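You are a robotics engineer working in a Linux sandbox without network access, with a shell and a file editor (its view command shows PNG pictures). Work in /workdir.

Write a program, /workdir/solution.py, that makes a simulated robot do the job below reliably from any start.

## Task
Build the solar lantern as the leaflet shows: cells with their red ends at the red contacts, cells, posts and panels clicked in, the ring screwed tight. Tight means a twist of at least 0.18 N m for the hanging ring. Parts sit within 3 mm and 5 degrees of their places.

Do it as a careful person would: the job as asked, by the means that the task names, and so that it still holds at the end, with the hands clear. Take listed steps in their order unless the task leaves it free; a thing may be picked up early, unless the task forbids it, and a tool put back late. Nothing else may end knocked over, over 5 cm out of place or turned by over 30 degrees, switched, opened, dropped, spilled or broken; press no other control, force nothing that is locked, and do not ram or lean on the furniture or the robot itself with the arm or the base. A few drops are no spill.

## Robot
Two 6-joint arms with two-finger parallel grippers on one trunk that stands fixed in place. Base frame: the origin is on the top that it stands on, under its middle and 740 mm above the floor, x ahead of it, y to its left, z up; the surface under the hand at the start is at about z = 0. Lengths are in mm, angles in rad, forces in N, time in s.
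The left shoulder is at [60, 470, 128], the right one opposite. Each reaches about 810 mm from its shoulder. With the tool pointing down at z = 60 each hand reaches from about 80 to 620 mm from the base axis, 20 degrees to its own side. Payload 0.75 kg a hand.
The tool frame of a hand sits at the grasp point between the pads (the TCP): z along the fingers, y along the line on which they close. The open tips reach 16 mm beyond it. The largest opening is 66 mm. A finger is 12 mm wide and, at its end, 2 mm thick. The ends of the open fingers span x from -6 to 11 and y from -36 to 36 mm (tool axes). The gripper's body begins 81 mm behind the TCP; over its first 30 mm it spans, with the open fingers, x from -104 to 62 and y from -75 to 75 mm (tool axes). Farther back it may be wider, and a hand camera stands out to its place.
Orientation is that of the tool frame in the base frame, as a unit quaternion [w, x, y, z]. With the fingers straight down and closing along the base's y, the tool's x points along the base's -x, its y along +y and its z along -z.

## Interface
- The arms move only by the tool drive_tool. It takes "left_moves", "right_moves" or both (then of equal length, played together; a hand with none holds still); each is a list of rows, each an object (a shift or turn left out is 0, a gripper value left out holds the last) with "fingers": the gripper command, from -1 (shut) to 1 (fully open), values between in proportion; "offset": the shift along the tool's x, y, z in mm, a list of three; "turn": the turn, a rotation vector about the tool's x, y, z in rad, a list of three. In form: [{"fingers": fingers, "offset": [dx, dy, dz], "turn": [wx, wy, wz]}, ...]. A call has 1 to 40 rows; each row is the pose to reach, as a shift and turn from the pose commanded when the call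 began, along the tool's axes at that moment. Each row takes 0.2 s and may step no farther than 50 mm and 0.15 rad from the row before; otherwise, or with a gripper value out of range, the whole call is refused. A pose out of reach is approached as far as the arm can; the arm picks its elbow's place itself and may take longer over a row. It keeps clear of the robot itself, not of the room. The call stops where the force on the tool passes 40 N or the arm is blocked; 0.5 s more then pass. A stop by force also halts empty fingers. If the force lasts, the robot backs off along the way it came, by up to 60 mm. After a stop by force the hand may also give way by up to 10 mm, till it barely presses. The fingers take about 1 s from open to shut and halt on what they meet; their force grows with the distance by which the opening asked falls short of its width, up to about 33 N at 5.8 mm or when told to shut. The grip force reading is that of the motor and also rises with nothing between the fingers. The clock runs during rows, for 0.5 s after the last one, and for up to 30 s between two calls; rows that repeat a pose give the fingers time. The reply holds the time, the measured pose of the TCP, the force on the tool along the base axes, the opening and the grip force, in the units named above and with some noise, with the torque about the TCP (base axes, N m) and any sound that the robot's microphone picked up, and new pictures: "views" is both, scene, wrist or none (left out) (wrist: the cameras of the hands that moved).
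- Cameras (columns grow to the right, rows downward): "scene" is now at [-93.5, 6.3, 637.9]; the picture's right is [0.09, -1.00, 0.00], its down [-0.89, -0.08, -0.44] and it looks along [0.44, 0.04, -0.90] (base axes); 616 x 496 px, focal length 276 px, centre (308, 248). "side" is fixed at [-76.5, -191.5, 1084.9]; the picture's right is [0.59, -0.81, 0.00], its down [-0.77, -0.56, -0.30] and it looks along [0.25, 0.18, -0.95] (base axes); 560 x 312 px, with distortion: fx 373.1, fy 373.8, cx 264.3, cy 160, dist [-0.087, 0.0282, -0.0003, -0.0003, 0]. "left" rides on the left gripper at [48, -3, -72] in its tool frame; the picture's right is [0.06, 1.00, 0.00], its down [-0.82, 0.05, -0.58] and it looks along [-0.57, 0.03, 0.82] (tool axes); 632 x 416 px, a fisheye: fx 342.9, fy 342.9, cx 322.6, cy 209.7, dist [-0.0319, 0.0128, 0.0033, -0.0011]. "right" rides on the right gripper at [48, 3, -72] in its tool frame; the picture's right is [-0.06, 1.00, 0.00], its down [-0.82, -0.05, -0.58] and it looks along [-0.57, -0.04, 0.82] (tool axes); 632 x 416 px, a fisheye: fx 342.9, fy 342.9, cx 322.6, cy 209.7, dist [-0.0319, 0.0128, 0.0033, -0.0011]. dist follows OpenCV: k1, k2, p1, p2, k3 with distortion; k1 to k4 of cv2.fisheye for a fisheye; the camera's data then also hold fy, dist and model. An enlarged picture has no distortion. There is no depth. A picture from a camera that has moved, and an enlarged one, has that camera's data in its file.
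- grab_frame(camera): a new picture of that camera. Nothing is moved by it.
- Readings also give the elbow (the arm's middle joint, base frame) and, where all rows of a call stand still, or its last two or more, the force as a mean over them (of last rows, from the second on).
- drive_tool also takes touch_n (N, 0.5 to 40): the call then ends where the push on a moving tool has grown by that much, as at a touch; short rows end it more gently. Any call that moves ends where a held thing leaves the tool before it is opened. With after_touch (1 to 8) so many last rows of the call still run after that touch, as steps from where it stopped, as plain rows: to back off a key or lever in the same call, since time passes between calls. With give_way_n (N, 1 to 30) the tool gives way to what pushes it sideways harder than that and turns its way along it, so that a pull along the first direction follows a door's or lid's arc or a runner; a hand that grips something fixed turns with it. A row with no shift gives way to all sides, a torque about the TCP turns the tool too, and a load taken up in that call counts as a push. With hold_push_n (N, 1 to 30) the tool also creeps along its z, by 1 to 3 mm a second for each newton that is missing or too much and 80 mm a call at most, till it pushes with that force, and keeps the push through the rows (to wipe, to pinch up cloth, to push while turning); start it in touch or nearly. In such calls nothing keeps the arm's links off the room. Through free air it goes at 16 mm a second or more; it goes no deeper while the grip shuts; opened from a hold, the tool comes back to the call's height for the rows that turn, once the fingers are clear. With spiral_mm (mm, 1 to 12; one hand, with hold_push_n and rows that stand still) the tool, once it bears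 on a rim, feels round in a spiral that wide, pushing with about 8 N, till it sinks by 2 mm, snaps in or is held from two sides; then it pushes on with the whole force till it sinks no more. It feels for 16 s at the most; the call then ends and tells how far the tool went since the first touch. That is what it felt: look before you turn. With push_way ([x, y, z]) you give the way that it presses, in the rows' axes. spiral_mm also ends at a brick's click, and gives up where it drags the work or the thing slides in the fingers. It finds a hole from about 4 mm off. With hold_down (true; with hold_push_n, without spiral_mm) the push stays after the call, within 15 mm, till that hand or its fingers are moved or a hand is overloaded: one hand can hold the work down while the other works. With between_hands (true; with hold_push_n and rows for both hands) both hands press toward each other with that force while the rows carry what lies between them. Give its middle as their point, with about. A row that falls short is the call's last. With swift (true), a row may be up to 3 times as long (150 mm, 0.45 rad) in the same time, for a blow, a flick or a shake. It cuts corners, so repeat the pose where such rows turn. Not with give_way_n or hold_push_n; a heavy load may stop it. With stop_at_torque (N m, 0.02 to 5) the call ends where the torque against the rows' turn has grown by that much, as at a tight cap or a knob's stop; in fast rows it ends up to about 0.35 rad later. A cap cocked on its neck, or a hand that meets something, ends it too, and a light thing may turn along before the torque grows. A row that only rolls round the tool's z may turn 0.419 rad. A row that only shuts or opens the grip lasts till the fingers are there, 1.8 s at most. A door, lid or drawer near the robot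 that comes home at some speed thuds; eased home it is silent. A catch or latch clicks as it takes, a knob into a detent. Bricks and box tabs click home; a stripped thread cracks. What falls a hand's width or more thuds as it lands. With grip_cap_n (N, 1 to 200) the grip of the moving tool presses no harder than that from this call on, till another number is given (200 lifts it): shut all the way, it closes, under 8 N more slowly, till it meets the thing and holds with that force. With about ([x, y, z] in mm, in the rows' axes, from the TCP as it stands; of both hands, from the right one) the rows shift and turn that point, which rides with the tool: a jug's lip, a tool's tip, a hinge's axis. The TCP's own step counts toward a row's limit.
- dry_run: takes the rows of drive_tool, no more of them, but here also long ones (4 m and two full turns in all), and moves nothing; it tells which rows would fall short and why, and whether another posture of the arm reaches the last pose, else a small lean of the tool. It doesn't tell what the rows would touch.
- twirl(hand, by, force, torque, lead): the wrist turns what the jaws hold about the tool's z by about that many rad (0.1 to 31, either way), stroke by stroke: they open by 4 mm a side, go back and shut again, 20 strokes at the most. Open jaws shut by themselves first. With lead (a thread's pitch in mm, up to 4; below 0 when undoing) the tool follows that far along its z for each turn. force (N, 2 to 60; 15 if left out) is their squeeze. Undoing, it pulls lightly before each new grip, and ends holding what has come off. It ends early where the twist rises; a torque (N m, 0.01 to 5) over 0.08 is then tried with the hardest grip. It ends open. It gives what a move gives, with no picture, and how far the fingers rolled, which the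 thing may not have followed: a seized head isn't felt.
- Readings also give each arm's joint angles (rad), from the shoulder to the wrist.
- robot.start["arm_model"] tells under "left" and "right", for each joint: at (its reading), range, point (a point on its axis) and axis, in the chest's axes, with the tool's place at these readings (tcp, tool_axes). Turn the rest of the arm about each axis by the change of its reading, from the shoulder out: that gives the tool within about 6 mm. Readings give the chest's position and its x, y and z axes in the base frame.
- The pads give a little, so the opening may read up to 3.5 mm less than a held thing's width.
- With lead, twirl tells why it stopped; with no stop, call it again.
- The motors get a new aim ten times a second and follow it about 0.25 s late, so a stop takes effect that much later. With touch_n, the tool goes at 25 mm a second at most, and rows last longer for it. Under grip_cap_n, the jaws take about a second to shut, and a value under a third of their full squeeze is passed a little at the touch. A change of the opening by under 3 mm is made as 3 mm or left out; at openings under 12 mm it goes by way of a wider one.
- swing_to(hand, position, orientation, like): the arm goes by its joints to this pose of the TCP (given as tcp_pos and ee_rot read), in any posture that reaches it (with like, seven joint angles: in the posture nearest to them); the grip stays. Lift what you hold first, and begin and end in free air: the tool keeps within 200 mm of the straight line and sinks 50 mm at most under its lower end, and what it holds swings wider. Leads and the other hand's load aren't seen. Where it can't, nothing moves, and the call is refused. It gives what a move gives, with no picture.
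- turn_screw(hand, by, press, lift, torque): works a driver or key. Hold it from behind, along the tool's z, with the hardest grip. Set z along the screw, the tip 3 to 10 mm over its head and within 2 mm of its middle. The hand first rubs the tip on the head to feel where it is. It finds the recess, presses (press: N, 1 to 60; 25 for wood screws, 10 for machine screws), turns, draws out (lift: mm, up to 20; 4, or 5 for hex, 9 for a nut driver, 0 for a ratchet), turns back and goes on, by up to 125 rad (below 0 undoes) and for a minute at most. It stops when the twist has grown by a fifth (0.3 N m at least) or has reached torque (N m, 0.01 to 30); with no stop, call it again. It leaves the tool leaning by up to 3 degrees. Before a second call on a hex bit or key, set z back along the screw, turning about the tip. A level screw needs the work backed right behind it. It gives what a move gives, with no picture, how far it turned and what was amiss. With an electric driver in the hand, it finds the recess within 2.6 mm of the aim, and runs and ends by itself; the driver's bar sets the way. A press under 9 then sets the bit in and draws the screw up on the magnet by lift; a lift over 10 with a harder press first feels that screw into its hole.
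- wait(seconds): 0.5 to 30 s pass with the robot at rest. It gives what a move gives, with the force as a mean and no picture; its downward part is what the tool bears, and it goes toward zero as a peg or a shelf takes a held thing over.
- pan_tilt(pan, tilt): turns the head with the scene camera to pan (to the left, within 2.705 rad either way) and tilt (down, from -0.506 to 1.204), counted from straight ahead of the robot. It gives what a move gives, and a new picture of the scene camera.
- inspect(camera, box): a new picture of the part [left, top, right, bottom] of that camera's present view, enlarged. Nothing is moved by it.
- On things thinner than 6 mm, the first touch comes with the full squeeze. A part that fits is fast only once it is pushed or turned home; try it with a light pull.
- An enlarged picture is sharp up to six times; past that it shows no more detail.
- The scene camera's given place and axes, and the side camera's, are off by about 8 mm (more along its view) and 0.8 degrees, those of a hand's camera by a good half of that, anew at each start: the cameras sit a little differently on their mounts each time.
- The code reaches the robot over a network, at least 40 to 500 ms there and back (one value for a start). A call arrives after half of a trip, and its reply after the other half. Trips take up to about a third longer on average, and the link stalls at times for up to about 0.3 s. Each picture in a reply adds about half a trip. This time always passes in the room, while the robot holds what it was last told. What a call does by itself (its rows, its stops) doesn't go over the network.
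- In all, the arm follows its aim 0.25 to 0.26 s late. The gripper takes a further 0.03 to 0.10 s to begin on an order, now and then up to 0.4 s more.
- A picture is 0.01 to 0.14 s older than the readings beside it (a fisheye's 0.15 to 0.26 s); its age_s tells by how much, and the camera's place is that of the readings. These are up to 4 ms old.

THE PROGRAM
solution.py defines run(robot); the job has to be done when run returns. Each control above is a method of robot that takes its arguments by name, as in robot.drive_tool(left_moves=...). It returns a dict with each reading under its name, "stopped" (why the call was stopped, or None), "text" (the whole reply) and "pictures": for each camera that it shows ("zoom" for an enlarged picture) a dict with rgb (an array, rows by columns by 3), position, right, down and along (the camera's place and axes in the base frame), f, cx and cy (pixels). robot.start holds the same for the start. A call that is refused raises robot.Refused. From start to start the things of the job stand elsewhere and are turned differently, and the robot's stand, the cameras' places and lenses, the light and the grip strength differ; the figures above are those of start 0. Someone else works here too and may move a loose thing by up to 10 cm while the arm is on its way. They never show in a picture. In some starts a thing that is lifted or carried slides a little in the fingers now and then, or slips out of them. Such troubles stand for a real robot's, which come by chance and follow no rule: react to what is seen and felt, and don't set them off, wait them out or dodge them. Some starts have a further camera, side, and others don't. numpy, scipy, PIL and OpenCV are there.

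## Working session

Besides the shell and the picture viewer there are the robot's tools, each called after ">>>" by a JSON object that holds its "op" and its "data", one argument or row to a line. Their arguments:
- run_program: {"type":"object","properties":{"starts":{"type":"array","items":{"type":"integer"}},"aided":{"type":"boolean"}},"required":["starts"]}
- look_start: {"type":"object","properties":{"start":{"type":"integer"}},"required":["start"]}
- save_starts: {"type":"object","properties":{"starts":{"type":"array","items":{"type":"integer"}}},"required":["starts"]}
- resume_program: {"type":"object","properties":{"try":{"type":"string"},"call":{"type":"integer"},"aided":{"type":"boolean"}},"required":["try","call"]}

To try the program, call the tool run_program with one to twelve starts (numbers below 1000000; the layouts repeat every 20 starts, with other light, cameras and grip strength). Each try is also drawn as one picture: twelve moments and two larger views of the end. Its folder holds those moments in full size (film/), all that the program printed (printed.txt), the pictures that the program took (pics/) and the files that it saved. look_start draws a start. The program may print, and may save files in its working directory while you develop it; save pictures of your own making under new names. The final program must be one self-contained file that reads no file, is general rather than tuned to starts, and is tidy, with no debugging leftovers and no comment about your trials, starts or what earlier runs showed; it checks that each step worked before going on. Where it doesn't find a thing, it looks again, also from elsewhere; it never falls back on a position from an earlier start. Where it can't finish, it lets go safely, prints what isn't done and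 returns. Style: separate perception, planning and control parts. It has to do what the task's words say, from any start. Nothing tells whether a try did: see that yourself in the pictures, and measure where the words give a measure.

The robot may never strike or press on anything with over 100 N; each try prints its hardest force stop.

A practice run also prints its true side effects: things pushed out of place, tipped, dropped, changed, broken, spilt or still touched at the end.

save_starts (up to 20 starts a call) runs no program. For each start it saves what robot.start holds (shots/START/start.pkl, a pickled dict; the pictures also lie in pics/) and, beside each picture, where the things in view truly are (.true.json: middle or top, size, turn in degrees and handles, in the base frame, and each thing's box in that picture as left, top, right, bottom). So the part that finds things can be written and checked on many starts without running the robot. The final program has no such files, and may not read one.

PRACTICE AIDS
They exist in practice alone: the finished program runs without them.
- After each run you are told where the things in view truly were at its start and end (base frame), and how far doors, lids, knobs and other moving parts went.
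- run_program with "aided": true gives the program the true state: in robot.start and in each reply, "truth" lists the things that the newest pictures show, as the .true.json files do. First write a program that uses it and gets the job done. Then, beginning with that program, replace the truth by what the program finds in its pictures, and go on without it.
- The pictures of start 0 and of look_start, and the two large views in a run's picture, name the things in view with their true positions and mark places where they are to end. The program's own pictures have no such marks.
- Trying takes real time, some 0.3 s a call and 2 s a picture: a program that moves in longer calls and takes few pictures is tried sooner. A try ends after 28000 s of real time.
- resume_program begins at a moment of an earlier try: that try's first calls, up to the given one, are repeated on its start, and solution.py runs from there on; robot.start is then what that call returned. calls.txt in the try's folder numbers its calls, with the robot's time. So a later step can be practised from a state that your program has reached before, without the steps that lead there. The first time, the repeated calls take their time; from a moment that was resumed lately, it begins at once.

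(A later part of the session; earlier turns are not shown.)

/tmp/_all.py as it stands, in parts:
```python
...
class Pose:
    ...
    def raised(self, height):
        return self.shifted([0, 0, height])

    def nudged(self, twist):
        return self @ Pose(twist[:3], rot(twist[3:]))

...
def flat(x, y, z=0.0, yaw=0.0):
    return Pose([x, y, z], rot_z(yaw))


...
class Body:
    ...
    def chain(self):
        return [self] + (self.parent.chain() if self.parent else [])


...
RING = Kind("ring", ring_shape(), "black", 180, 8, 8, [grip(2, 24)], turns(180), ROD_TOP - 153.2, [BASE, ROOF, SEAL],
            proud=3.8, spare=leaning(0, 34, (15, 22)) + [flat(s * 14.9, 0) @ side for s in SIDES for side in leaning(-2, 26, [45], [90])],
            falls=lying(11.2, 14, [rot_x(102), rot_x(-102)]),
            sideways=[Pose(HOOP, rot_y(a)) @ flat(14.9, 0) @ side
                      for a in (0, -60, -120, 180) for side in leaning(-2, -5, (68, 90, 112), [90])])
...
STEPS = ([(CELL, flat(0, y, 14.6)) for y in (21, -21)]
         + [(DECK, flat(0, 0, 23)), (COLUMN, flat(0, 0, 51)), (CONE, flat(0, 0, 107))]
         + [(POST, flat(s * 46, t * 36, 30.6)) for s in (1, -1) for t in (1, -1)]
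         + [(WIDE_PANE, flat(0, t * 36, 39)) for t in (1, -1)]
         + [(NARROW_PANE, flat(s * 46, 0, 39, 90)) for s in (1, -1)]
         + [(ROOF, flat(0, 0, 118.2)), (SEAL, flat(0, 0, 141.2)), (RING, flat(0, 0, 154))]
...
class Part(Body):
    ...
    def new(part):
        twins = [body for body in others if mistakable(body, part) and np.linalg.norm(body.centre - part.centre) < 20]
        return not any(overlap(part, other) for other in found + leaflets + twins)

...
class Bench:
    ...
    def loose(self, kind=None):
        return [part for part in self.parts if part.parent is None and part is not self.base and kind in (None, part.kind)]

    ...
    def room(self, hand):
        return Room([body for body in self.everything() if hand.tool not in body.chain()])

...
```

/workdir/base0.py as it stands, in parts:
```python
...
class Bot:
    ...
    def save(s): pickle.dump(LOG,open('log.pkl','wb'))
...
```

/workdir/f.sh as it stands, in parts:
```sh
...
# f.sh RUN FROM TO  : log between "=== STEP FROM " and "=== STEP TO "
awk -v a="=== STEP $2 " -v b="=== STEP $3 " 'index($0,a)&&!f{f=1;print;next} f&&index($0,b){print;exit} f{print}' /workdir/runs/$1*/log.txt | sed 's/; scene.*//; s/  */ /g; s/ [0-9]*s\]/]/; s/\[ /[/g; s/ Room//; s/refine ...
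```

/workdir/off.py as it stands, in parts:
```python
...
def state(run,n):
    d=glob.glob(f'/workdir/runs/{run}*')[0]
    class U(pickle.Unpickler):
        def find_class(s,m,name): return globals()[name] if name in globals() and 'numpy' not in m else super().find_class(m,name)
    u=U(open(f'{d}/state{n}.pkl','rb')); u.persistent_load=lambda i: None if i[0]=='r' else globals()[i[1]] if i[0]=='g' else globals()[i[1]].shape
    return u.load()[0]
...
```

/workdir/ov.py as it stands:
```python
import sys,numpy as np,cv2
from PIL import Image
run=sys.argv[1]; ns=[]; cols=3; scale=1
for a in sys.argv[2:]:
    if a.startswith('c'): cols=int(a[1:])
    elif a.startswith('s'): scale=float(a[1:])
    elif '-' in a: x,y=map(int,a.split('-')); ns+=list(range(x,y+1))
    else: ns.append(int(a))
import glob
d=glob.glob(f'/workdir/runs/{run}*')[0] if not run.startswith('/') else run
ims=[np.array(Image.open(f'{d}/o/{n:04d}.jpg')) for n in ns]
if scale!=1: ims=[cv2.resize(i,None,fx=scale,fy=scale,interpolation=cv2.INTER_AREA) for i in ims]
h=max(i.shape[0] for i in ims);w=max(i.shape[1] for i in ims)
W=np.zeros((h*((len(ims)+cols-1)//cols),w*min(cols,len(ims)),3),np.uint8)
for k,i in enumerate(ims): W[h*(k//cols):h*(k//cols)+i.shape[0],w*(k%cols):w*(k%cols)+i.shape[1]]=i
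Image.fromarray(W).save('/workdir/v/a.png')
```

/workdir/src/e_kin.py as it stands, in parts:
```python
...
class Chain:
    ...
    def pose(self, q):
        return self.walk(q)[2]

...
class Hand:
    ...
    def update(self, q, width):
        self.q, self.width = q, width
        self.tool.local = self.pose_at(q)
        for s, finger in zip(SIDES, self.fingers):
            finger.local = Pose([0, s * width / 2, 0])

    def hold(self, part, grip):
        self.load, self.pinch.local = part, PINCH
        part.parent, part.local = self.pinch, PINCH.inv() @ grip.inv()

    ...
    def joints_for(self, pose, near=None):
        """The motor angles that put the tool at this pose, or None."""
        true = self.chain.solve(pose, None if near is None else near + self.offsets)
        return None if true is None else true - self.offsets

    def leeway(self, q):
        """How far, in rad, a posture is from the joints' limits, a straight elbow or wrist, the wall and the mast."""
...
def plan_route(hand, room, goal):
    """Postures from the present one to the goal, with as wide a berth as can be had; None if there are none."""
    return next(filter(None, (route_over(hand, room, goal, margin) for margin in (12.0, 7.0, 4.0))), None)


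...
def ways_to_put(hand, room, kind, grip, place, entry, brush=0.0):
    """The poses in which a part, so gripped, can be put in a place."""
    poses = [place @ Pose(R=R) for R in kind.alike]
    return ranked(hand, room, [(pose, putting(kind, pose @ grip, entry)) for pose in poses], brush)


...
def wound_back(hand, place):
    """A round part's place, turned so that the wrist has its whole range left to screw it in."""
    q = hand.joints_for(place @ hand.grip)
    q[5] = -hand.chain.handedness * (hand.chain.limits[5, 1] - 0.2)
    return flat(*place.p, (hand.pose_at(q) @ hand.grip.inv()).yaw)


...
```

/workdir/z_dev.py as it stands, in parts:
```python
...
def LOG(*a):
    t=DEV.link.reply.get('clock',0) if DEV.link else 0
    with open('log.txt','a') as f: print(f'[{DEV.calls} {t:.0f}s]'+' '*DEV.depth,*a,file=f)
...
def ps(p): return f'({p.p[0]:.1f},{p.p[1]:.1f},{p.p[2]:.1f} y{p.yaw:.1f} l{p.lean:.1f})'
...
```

```bash
cd /workdir && grep -n "track ring\|travel.*load" runs/057_start142/log.txt | tail -22 | sed 's/  */ /g' | cut -c1-200; for s in 142 146 147; do echo == $s; awk '/ cal \[/{print; exit} {print}' runs/057_start$s/log.txt | sed 's/  */ /g' | cut -c1-150 | tail -n +8; done; python3 ov.py 057_start142 285-288 c4 s0.7
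```

```text
942:[855 1448s] < travel Room (90.2,-78.5,48.8 y-95.3 l176.4) miss [ 0.07 0.22 -0.24][-0.02 0.06 -0.1 ] F[0. 0.5 3.3] w3.6 load(137.4,-69.7,8.5 y15.1 l0.2)
970:[871 1478s] track ring [309, 310] 0.93/243 0.46/6 => -0.2 0.1 0.2 |-0.3 0.1 -1.0
976:[879 1489s] track ring [311, 312] 0.84/116 0.00/0 | 0.80/143 0.00/0 | 0.85/162 0.00/0 | 0.84/161 0.00/0 WIDE => 1.0 0.4 -1.3 |-1.2 -1.0 1.2
984:[880 1493s] < travel Room (90.3,-78.1,49.3 y-93.2 l178.4) miss [0.29 0.35 0.22][ 0.12 -0.09 -0.06] F[-0.9 1.5 2.1] w3.6 load(137.1,-69.5,8.9 y15.1 l0.2)
1012:[896 1522s] track ring [317, 318] 0.93/242 0.38/5 | 0.93/244 0.33/4 | 0.92/240 0.42/5 | 0.93/241 0.38/5 => -0.9 0.0 0.3 |-0.5 -0.0 1.1
1018:[904 1534s] track ring [319, 320] 0.84/107 0.00/0 | 0.80/128 0.00/0 | 0.79/121 0.00/0 | 0.81/138 0.00/0 => 0.9 0.0 -1.0 |-0.1 -2.2 -0.7
1026:[905 1538s] < travel Room (90.1,-79.1,48.8 y-95.1 l178.0) miss [-0.2 0.84 0.33][ 0.1 -0.03 0.11] F[0.3 0.5 3.7] w3.6 load(136.9,-70.2,9.0 y15.3 l0.1)
1054:[921 1567s] track ring [325, 326] 0.92/241 0.42/5 | 0.92/238 0.46/6 | 0.92/238 0.45/5 | 0.92/241 0.42/5 => -0.4 0.2 0.4 |-0.4 -0.0 -0.6
1060:[929 1578s] track ring [327, 328] 0.85/115 0.00/0 | 0.82/143 0.00/0 | 0.81/135 0.00/0 | 0.83/152 0.00/0 => 0.2 -0.1 -0.8 |0.1 -1.5 -0.8
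1068:[930 1582s] < travel Room (90.1,-79.1,49.8 y-95.2 l178.7) miss [ 0.1 0.7 -0.17][-0.12 0.04 0.2 ] F[1.2 1.2 2.6] w3.8 load(137.1,-69.8,8.4 y15.4 l0.3)
1096:[946 1612s] track ring [333, 334] 0.93/244 0.33/4 => -0.2 0.1 0.2 |-0.4 0.0 -1.0
1102:[954 1623s] track ring [335, 336] 0.85/114 0.00/0 | 0.81/139 0.00/0 | 0.81/143 0.00/0 | 0.83/150 0.00/0 => 0.6 -0.1 -1.1 |0.3 -1.7 -0.7
1110:[955 1627s] < travel Room (90.0,-78.9,49.1 y-95.0 l178.6) miss [-0.79 -0.22 0.17][-0.28 0.04 0.08] F[-0.4 0.8 2.3] w3.6 load(138.3,-70.4,8.8 y15.2 l0.5)
1138:[971 1656s] track ring [341, 342] 0.94/248 0.38/5 => -0.6 -0.2 0.2 |-0.4 -0.0 -0.6
1144:[979 1667s] track ring [343, 344] 0.85/113 0.00/0 | 0.81/133 0.00/0 | 0.82/138 0.00/0 | 0.81/143 0.00/0 => 0.6 -0.0 -1.3 |-0.1 -1.8 -0.9
1152:[980 1671s] < travel Room (90.1,-78.7,48.8 y-95.3 l178.2) miss [-0.74 1.1 1.06][ 0.32 0.11 -0.04] F[1. 0.9 2.8] w3.6 load(136.7,-70.9,9.6 y15.1 l0.1)
1180:[996 1701s] track ring [349, 350] 0.93/239 0.33/3 | 0.92/236 0.33/3 | 0.92/237 0.33/3 | 0.92/238 0.33/3 => -0.4 0.2 0.3 |-0.4 -0.0 -1.0
1187:[1005 1713s] track ring [351, 352] 0.87/112 0.00/0 | 0.80/129 0.00/0 | 0.80/132 0.00/0 | 0.82/141 0.00/0 => 0.5 0.1 -0.3 |-0.1 -1.8 0.2
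1195:[1006 1717s] < travel Room (90.1,-79.4,49.2 y-94.2 l178.2) miss [-0.47 -0.17 -0.42][-0.15 -0.12 0.11] F[0.7 0.6 2.7] w3.6 load(138.0,-69.9,8.0 y15.3 l0.4)
1223:[1022 1747s] track ring [357, 358] 0.92/241 0.42/5 | 0.92/242 0.45/5 | 0.93/241 0.45/5 | 0.92/241 0.42/5 => -0.2 -0.0 0.4 |-0.4 0.0 0.1
1229:[1030 1758s] track ring [359, 360] 0.85/112 0.00/0 | 0.81/132 0.00/0 | 0.53/76 0.39/5 | 0.81/142 0.00/0 => 1.3 0.0 -1.6 |-0.1 -1.9 -0.9
1237:[1031 1762s] < travel Room (90.2,-78.4,48.4 y-95.3 l177.9) miss [-0.73 0.25 0.89][ 0.13 -0.09 0.17] F[0.6 0.1 2.2] w3.6 load(137.5,-70.4,9.3 y15.3 l0.2)
== 142
[15 44s] acquire [8] finger 1.00/54, finger 1.00/54 ; left.cam -2.8 3.3 -2.3 |-0.3 -0.1 -0.4
[19 51s] acquire [9] base 0.88/533 ; left.tool -14.9 -1.0 -6.8 |1.6 8.9 0.5
[21 53s] refine [10] base 0.75/1109 ; base 1.3 1.7 -5.6 |1.2 -1.0 -0.1
[21 53s] refine [11] base 0.79/1153 ; base 0.1 0.0 0.1 |0.1 -0.1 -0.0
[24 59s] acquire [12] base 0.82/506 ; left.tool 27.2 -20.0 0.3 |-5.9 -0.3 0.4
[26 61s] refine [13] base 0.85/1127 ; base -0.1 0.5 0.2 |0.1 0.0 0.2
[26 61s] refine [14] base 0.85/1124 ; base 0.0 -0.0 -0.0 |-0.0 -0.0 0.0
[29 67s] acquire [15] base 0.86/669 ; left.tool 10.0 -33.1 11.2 |-6.9 2.4 0.0
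[31 69s] refine [16] base 0.86/1380 ; base 0.4 -0.3 -0.1 |-0.1 -0.1 -0.0
[31 69s] refine [17] base 0.85/1374 ; base -0.0 -0.0 0.0 |0.0 0.0 -0.0
[34 76s] acquire [18] base 0.70/388 ; left.tool -22.8 -15.1 -2.5 |-4.9 2.2 2.0
[36 78s] refine [19] base 0.75/1333 ; base -0.1 -0.6 0.9 |-1.1 1.3 0.1
[36 78s] refine [20] base 0.75/1336 ; base -0.0 0.0 0.0 |-0.0 0.0 0.0
[40 92s] acquire [21] base 0.87/659 ; left.tool -40.9 -1.5 -32.8 |8.4 0.9 0.1
[42 94s] refine [22] base 0.87/1973 ; base -0.2 -0.2 -0.1 |-0.1 0.2 0.0
[42 94s] refine [23] base 0.87/1980 ; base -0.0 0.0 0.0 |-0.0 0.0 0.0
[45 101s] acquire [24] base 0.72/430 ; left.tool -13.0 29.4 6.5 |7.5 0.3 -0.0
[47 102s] refine [25] base 0.85/1313 ; base -0.1 0.0 0.2 |0.2 -0.0 0.0
[47 102s] refine [26] base 0.85/1314 ; base -0.0 0.0 0.0 |-0.0 0.0 0.0
[50 109s] acquire [27] base 0.81/555 ; left.tool 28.0 28.6 3.9 |7.1 -0.5 1.8
[52 111s] refine [28] base 0.82/1024 ; base -0.2 0.0 0.4 |0.2 0.1 -0.1
[52 111s] refine [29] base 0.82/1020 ; base -0.0 0.0 -0.0 |0.0 0.0 0.0
[55 118s] acquire [30] base 0.85/539 ; left.tool 39.8 -4.8 -19.1 |3.1 -6.9 1.6
[57 120s] refine [31] base 0.89/1019 ; base -0.1 0.5 0.2 |0.2 -0.1 0.1
[57 120s] refine [32] base 0.89/1019 ; base 0.0 0.0 -0.0 |0.0 -0.0 -0.0
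[58 127s] < travel Room (340.0,423.0,240.0 y170.5 l180.0) miss [1.12 0.04 0.82][-0.04 -0.06 -0.19] F[-3.9 -0.7 -2.9] w66.0
[58 127s] cal [0.27 0.3 0.23 0.32]
== 146
[15 40s] acquire [8] finger 0.93/53, finger 1.00/57 ; left.cam 2.6 0.3 0.5 |-0.3 0.2 -0.0
[19 47s] acquire [9] base 0.69/399 ; left.tool -7.0 -1.3 -5.4 |1.6 0.3 0.3
[21 49s] refine [10] base 0.75/1448 ; base -1.1 -0.0 1.5 |-0.5 1.7 0.0
[21 49s] refine [11] base 0.75/1448 ; base -0.0 -0.0 0.0 |-0.0 0.0 0.0
[24 55s] acquire [12] base 0.80/474 ; left.tool 45.2 27.7 -25.1 |-1.6 0.3 -1.9
[26 56s] refine [13] base 0.87/1015 ; base -1.1 0.9 1.6 |0.2 0.4 -0.2
[26 56s] refine [14] base 0.87/1019 ; base -0.0 0.0 0.0 |0.0 -0.0 0.0
[29 63s] acquire [15] base 0.80/554 ; left.tool 56.0 -21.1 -17.2 |-1.6 0.5 -2.2
[31 64s] refine [16] base 0.81/1245 ; base 0.7 0.2 0.7 |-0.2 -0.3 0.3
[31 64s] refine [17] base 0.82/1253 ; base 0.1 -0.1 -0.1 |-0.0 -0.0 0.0
[34 71s] acquire [18] base 0.86/499 ; left.tool 28.5 -41.2 10.0 |0.4 -0.9 -1.8
[36 73s] refine [19] base 0.87/1709 ; base 0.1 -0.9 -1.6 |-0.4 -0.0 -0.0
[36 73s] refine [20] base 0.87/1709 ; base 0.0 -0.0 0.0 |-0.0 -0.0 -0.0
[40 87s] acquire [21] base 0.88/667 ; left.tool -8.8 -42.3 -22.6 |-6.2 -2.9 -2.9
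[42 88s] refine [22] base 0.76/1796 ; base -0.0 -1.0 -1.2 |0.1 0.6 0.0
[42 88s] refine [23] base 0.76/1783 ; base -0.0 0.0 0.0 |0.0 0.0 0.0
[45 95s] acquire [24] base 0.73/334 ; left.tool -50.1 -2.5 -14.9 |0.8 -1.0 -2.3
[47 97s] refine [25] base 0.80/1292 ; base -0.5 0.7 0.1 |1.4 0.7 0.0
[47 97s] refine [26] base 0.80/1285 ; base -0.0 0.0 0.0 |0.0 0.0 -0.0
[50 103s] acquire [27] base 0.75/441 ; left.tool -38.9 31.2 15.4 |0.2 1.3 -2.3
[52 105s] refine [28] base 0.78/1477 ; base -0.1 0.4 0.2 |0.3 -0.1 0.0
[52 105s] refine [29] base 0.79/1483 ; base -0.0 0.0 -0.0 |0.0 -0.0 0.0
[55 112s] acquire [30] base 0.79/512 ; left.tool 6.3 50.5 -7.2 |-1.8 0.3 -2.2
[57 114s] refine [31] base 0.82/1028 ; base -1.0 0.2 0.8 |0.1 0.4 0.1
[57 114s] refine [32] base 0.82/1030 ; base -0.0 -0.0 0.0 |-0.0 0.0 -0.0
[58 120s] < travel Room (340.0,423.3,240.0 y170.5 l180.0) miss [1.13 0.73 0.44][ 0.06 -0.09 -0.35] F[-6.6 -0.1 -4.6] w66.0
[58 120s] cal [0.42 0.28 0.26 0.08]
== 147
[15 46s] acquire [8] finger 1.00/58, finger 1.00/59 ; left.cam 3.3 0.5 2.8 |-0.3 0.2 -0.5
[19 54s] acquire [9] base 0.75/456 ; left.tool 6.6 2.7 5.8 |-4.4 2.1 -0.2
[21 56s] refine [10] base 0.71/1403 ; base 1.5 0.4 0.5 |-0.1 -0.1 0.0
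[21 56s] refine [11] base 0.70/1400 ; base 0.0 -0.0 -0.0 |-0.0 0.0 0.0
[24 63s] acquire [12] base 0.82/551 ; left.tool -2.1 5.5 -4.6 |-0.3 0.1 -0.2
[26 65s] refine [13] base 0.86/1104 ; base -0.4 0.6 0.7 |0.2 0.3 -0.0
[26 65s] refine [14] base 0.86/1100 ; base -0.0 0.0 0.0 |0.0 0.0 -0.0
[29 71s] acquire [15] base 0.81/301 ; left.tool -80.7 -4.8 19.2 |-0.4 0.5 -2.6
[31 73s] refine [16] base 0.79/1207 ; base 0.5 -0.0 -0.2 |0.1 -0.1 -0.1
[31 73s] refine [17] base 0.79/1214 ; base 0.0 0.0 0.0 |0.0 -0.0 0.0
[34 80s] acquire [18] base 0.81/398 ; left.tool -41.9 37.7 -27.6 |-2.2 -4.3 -3.2
[36 82s] refine [19] base 0.84/1642 ; base 0.1 -2.5 2.9 |-5.6 -0.0 -0.3
[36 82s] refine [20] base 0.84/1646 ; base -0.0 -0.0 0.0 |-0.1 0.0 -0.0
[40 98s] acquire [21] base 0.76/467 ; left.tool 48.4 64.7 15.2 |-1.7 -8.0 -5.7
[42 100s] refine [22] base 0.70/870 ; base -1.7 -0.4 2.5 |-0.8 3.3 -0.0
[42 100s] refine [23] base 0.48/909 ; base -1.3 -0.3 2.5 |-0.9 2.1 0.0
[45 107s] acquire [24] base 0.62/384 ; left.tool 70.7 24.2 13.0 |-0.2 1.2 -3.3
[47 110s] refine [25] base 0.81/1508 ; base -0.4 -0.2 0.4 |-2.7 0.8 0.3
[47 110s] refine [26] base 0.80/1505 ; base -0.0 -0.0 0.0 |-0.1 0.0 0.0
[50 119s] acquire [27] base 0.82/541 ; left.tool 18.7 -83.6 -8.1 |-0.9 -0.4 -2.2
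[52 121s] refine [28] base 0.84/919 ; base -0.1 0.1 0.6 |-0.0 0.0 0.1
[52 121s] refine [29] base 0.84/922 ; base -0.0 -0.0 0.0 |-0.0 0.0 -0.0
[53 128s] < travel Room (340.0,423.0,240.0 y170.5 l180.0) miss [0.75 0.24 0.27][ 0.11 -0.24 -0.15] F[ 1.2 -1.8 -4. ] w66.1
[53 128s] cal [0.26 0.42 0.24 0.42 0.23]
```

View /workdir/v/a.png

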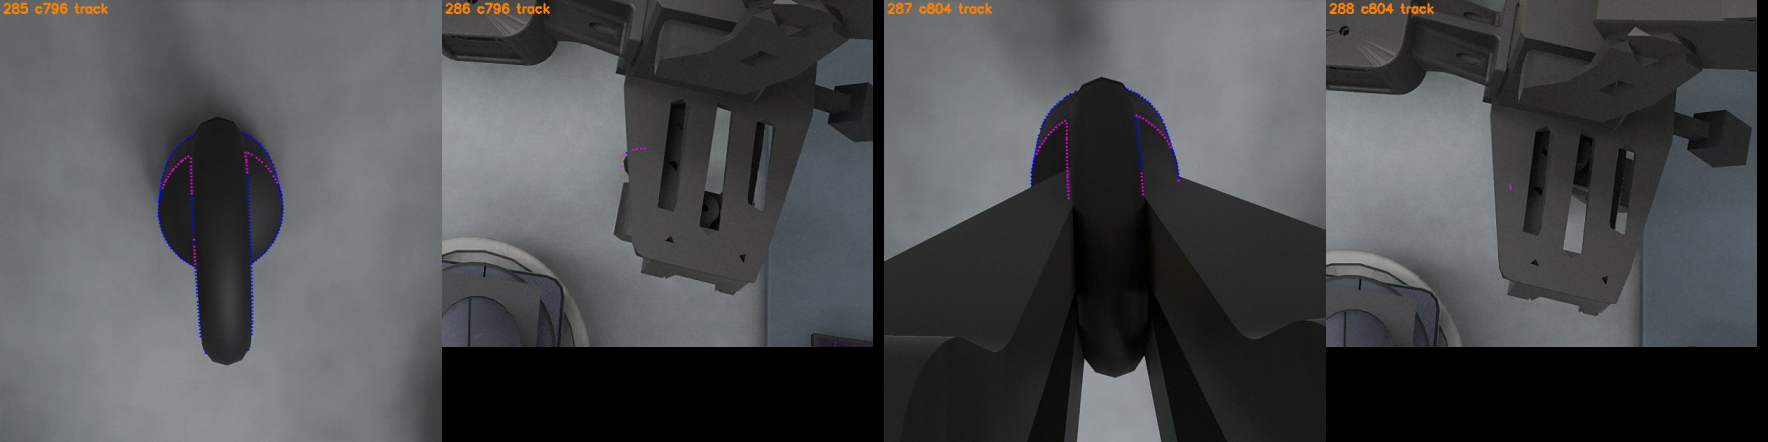

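```bash
cd /workdir && cat > t_r.py <<'E'
exec(open('/workdir/off.py').read()); LOG=lambda *a:None
job=state('057_start142','15r1'); b=job.bench; ring=b.loose(RING)[0]; seat=b.base.pose@STEPS[15][1]
h=b.hands[1]
print(np.degrees(h.offsets), h.chain.limits)
for tilt in (0,-2,2,-4,4):
    grip=RING.grips[0].nudged(np.r_[0,0,0,0,np.radians(tilt),0])
    q=h.joints_for(ring.pose.raised(25)@grip); h.update(q,4); h.hold(ring,grip); room=b.room(h)
    ways=ways_to_put(h,room,RING,h.grip,seat,RING.entry,2.0)
    print(tilt,h.grip.lean,[(round(e,2),ps(p)) for e,p in ways])
    for e,p in ways:
        w=wound_back(h,p); goal=w.raised(RING.entry+RING.hover)@h.grip; q=h.joints_for(goal)
        print('   ',ps(w),q,h.leeway(q),bool(plan_route(h,room,goal)))
    h.load=None; ring.parent=None; ring.local=flat(90,-80,0,-94)
E
python3 t_r.py; sed -n '/^class Hand/,/^class Room/p' src/e_kin.py
```

```text
[ 3.07  0.64  0.05 -7.62 -0.35  1.25] [[-3.05  3.05]
 [-1.82  1.22]
 [ 0.03  3.11]
 [-3.05  3.05]
 [-1.83  2.2 ]
 [-3.05  3.05]]
0 180.0 [(np.float64(4.24), '(202.9,25.1,155.0 y-109.5 l0.1)')]
    (202.9,25.1,155.0 y56.1 l0.0) [ 1.24  0.62  0.68  0.13  1.83 -2.85] 0.09337731904402442 True
-2 178.00000000000006 [(np.float64(4.42), '(202.9,25.1,155.0 y-109.5 l0.1)')]
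    (202.9,25.1,155.0 y56.1 l0.0) [ 1.23  0.67  0.59  0.14  1.91 -2.85] 0.06439423394082855 True
2 178.00000000000006 []
-4 175.99999999999997 [(np.float64(4.56), '(202.9,25.1,155.0 y-109.5 l0.1)')]
    (202.9,25.1,155.0 y56.1 l0.0) [ 1.23  0.73  0.48  0.16  1.99 -2.85] 0.02787680146591513 True
4 175.99999999999997 []
class Hand:
    """Where one gripper truly is: its chain, with the joints' offsets that were found by sight."""

    def __init__(self, side, start):
        self.side = side
        self.chain = Chain(start["arm_model"][side], np.array(start["chest position"]))
        self.offsets = np.zeros(6)
        self.q, self.width, self.load = self.chain.zero, WIDEST, None
        self.tool = Body(palm_shape())
        self.mount = self.chain.tip.inv() @ camera_pose(start["pictures"][side])
        self.camera = Body(lens_shape(), self.mount, self.tool)
        self.fingers = [Body(finger_shape(s), parent=self.tool) for s in SIDES]
        self.pinch = Body(local=PINCH, parent=self.tool)
        self.bodies = [self.tool, self.camera] + self.fingers
        self.failures = []      # poses in which it has lately failed to take something
        self.update(self.q, WIDEST)

    @property
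    def foot(self):
        return self.chain.points[0] * [1, 1, 0]

    @property
    def grip(self):
        """The tool's pose in the frame of the part that it holds."""
        return (self.pinch.local @ self.load.local).inv()

    def update(self, q, width):
        self.q, self.width = q, width
        self.tool.local = self.pose_at(q)
        for s, finger in zip(SIDES, self.fingers):
            finger.local = Pose([0, s * width / 2, 0])

    def hold(self, part, grip):
        self.load, self.pinch.local = part, PINCH
        part.parent, part.local = self.pinch, PINCH.inv() @ grip.inv()

    def drop(self):
        """The load has gone; till it is seen again it is taken to lie below."""
        part, pose = self.load, self.load.pose
        self.load, part.parent, part.local = None, None, flat(*pose.p[:2], part.kind.rest, pose.yaw)

    def pose_at(self, q):
        return self.chain.pose(q + self.offsets)

    def joints_for(self, pose, near=None):
        """The motor angles that put the tool at this pose, or None."""
        true = self.chain.solve(pose, None if near is None else near + self.offsets)
        return None if true is None else true - self.offsets

    def leeway(self, q):
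        """How far, in rad, a posture is from the joints' limits, a straight elbow or wrist, the wall and the mast."""
        if q is None:
            return -1.0
        points, limits = self.chain.walk(q + self.offsets)[1], self.chain.limits
        forearm = np.linspace(points[2], points[4], 5)
        mast = np.linalg.norm(np.cross(forearm - MAST.p, MAST.R[:, 2]), axis=1).min()
        spare = min(points[2][1] - ELBOW_LIMIT, mast - 110)
        return min(*(q - limits[:, 0]), *(limits[:, 1] - q), (q[2] - 0.4) / 3, q[4] - 0.3, spare / 300)

    def reaches(self, pose):
        """Whether the tool can get to a nearby pose."""
        return self.leeway(self.joints_for(pose, self.q)) > -0.04

    def pieces(self, pose, width=None, loaded=True):
        """The shapes and poses of the gripper, and of its load, with the tool at this pose."""
        width = self.width if width is None else width
        pieces = [(self.tool.shape, pose), (self.camera.shape, pose @ self.camera.local)]
        pieces += [(finger.shape, pose @ Pose([0, s * width / 2, 0])) for s, finger in zip(SIDES, self.fingers)]
        if loaded and self.load:
            pieces.append((self.load.shape, pose @ self.grip.inv()))
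        return pieces

    def imagined(self, pose, width, part=None, grip=None):
        """A copy of this hand at another pose, to plan with."""
        ghost = copy.copy(self)
        ghost.q, ghost.width = self.joints_for(pose), width
        ghost.pinch, ghost.load = Body(), part and Body(part.shape, grip.inv())
        return ghost

    def azimuth(self, point):
        """The direction, in degrees, from the shoulder to a point."""
        return np.degrees(np.arctan2(point[1] - self.foot[1], point[0] - self.foot[0]))


# ---------------------------------------------------------------- planning: room, routes and grips

FOOT_RIM = 118.0
WORK_PLACE = np.array([205.0, 25.0, BASE.rest])
BETWEEN_JAWS = np.array([1, 0, 1, 0, 1, 0])     # the ways in which a held part can slide and swing
SLACK = 2.5     # how far the jaws open to let go
SIDESTEPS = [np.zeros(3)] + [rot_z(a) @ [r, 0, 0] for r in (25, 55, 110) for a in (180, 135, -135, 0, 90, -90, 45, -45)]


class Room:
```

```bash
cd /workdir && grep -l "don't agree" runs/0[45]*/printed.txt | cut -d/ -f2 | tr '\n' ' '; ls -d runs/0[45]*/ | wc -l; python3 ov.py 057_start142 9-13 c5 s0.6; cp v/a.png v/b.png; python3 ov.py 057_start146 9-13 c5 s0.6; python3 -c "
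from PIL import Image
a,b=Image.open('v/b.png'),Image.open('v/a.png'); W=Image.new('RGB',(max(a.width,b.width),a.height+b.height)); W.paste(a,(0,0)); W.paste(b,(0,a.height)); W.save('v/a.png')"; grep -n "limits" src/e_kin.py | head -5
```

```text
040_start55 043_start67 043_start68 045_start86 045_start96 055_start129 057_start142 057_start146 057_start147 106
14:        self.limits = np.array(model["range"])[JOINTS]
125:        """How far, in rad, a posture is from the joints' limits, a straight elbow or wrist, the wall and the mast."""
128:        points, limits = self.chain.walk(q + self.offsets)[1], self.chain.limits
132:        return min(*(q - limits[:, 0]), *(limits[:, 1] - q), (q[2] - 0.4) / 3, q[4] - 0.3, spare / 300)
435:    q[5] = -hand.chain.handedness * (hand.chain.limits[5, 1] - 0.2)
```

View /workdir/v/a.png

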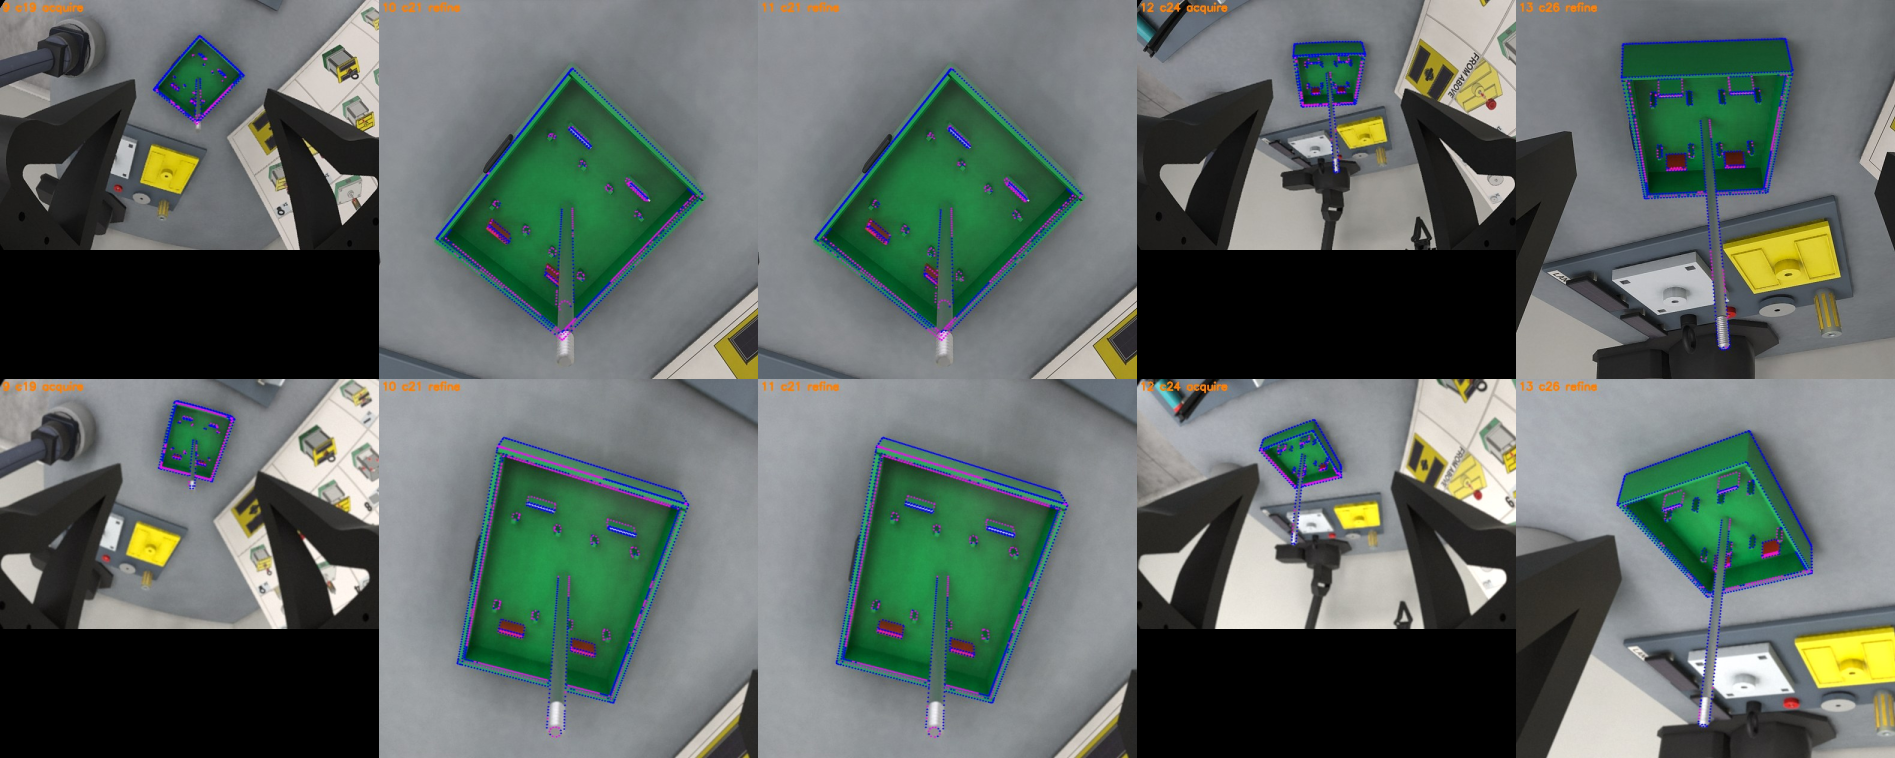

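```bash
cd /workdir && wc -l src/*.py && grep -n "leeway" src/*.py && grep -n "fitted as it was held" src/*.py && grep -n "CALIBRATION_LOOKS" src/*.py
```

```text
   223 src/a_geom.py
   242 src/b_kit.py
   383 src/c_track.py
   294 src/d_find.py
   516 src/e_kin.py
   235 src/f_arm.py
   349 src/g_bench.py
   460 src/h_job.py
  2702 total
src/e_kin.py:124:    def leeway(self, q):
src/e_kin.py:136:        return self.leeway(self.joints_for(pose, self.q)) > -0.04
src/e_kin.py:211:    return (all(hand.leeway(q) > min(0, hand.leeway(hand.q)) - 0.02 for q in path)
src/e_kin.py:223:    if hand.leeway(ends[1]) < 0:
src/e_kin.py:266:    q, leeway = None, 0.25
src/e_kin.py:269:        leeway = min(leeway, hand.leeway(q))
src/e_kin.py:270:        if leeway < 0.02 - 0.008 * brush:
src/e_kin.py:273:    return -1.0 if clearance < 0.2 else 1 + np.sqrt(clearance) + 4 * leeway - 0.15 * abs(q[3]) - 0.05 * abs(q[5])
src/f_arm.py:141:            if leg is None or self.hand.leeway(leg[-1]) < -0.05:
src/h_job.py:246:            raise Setback(f"the {kind.name} can't be fitted as it was held")
src/g_bench.py:7:CALIBRATION_LOOKS = [(180, 0, 300), (140, 25, 280), (90, 15, 250), (50, -20, 260), (-20, -45, 240), (-70, -15, 250),
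src/g_bench.py:126:        for look in np.roll(CALIBRATION_LOOKS, -attempt, axis=0):
```

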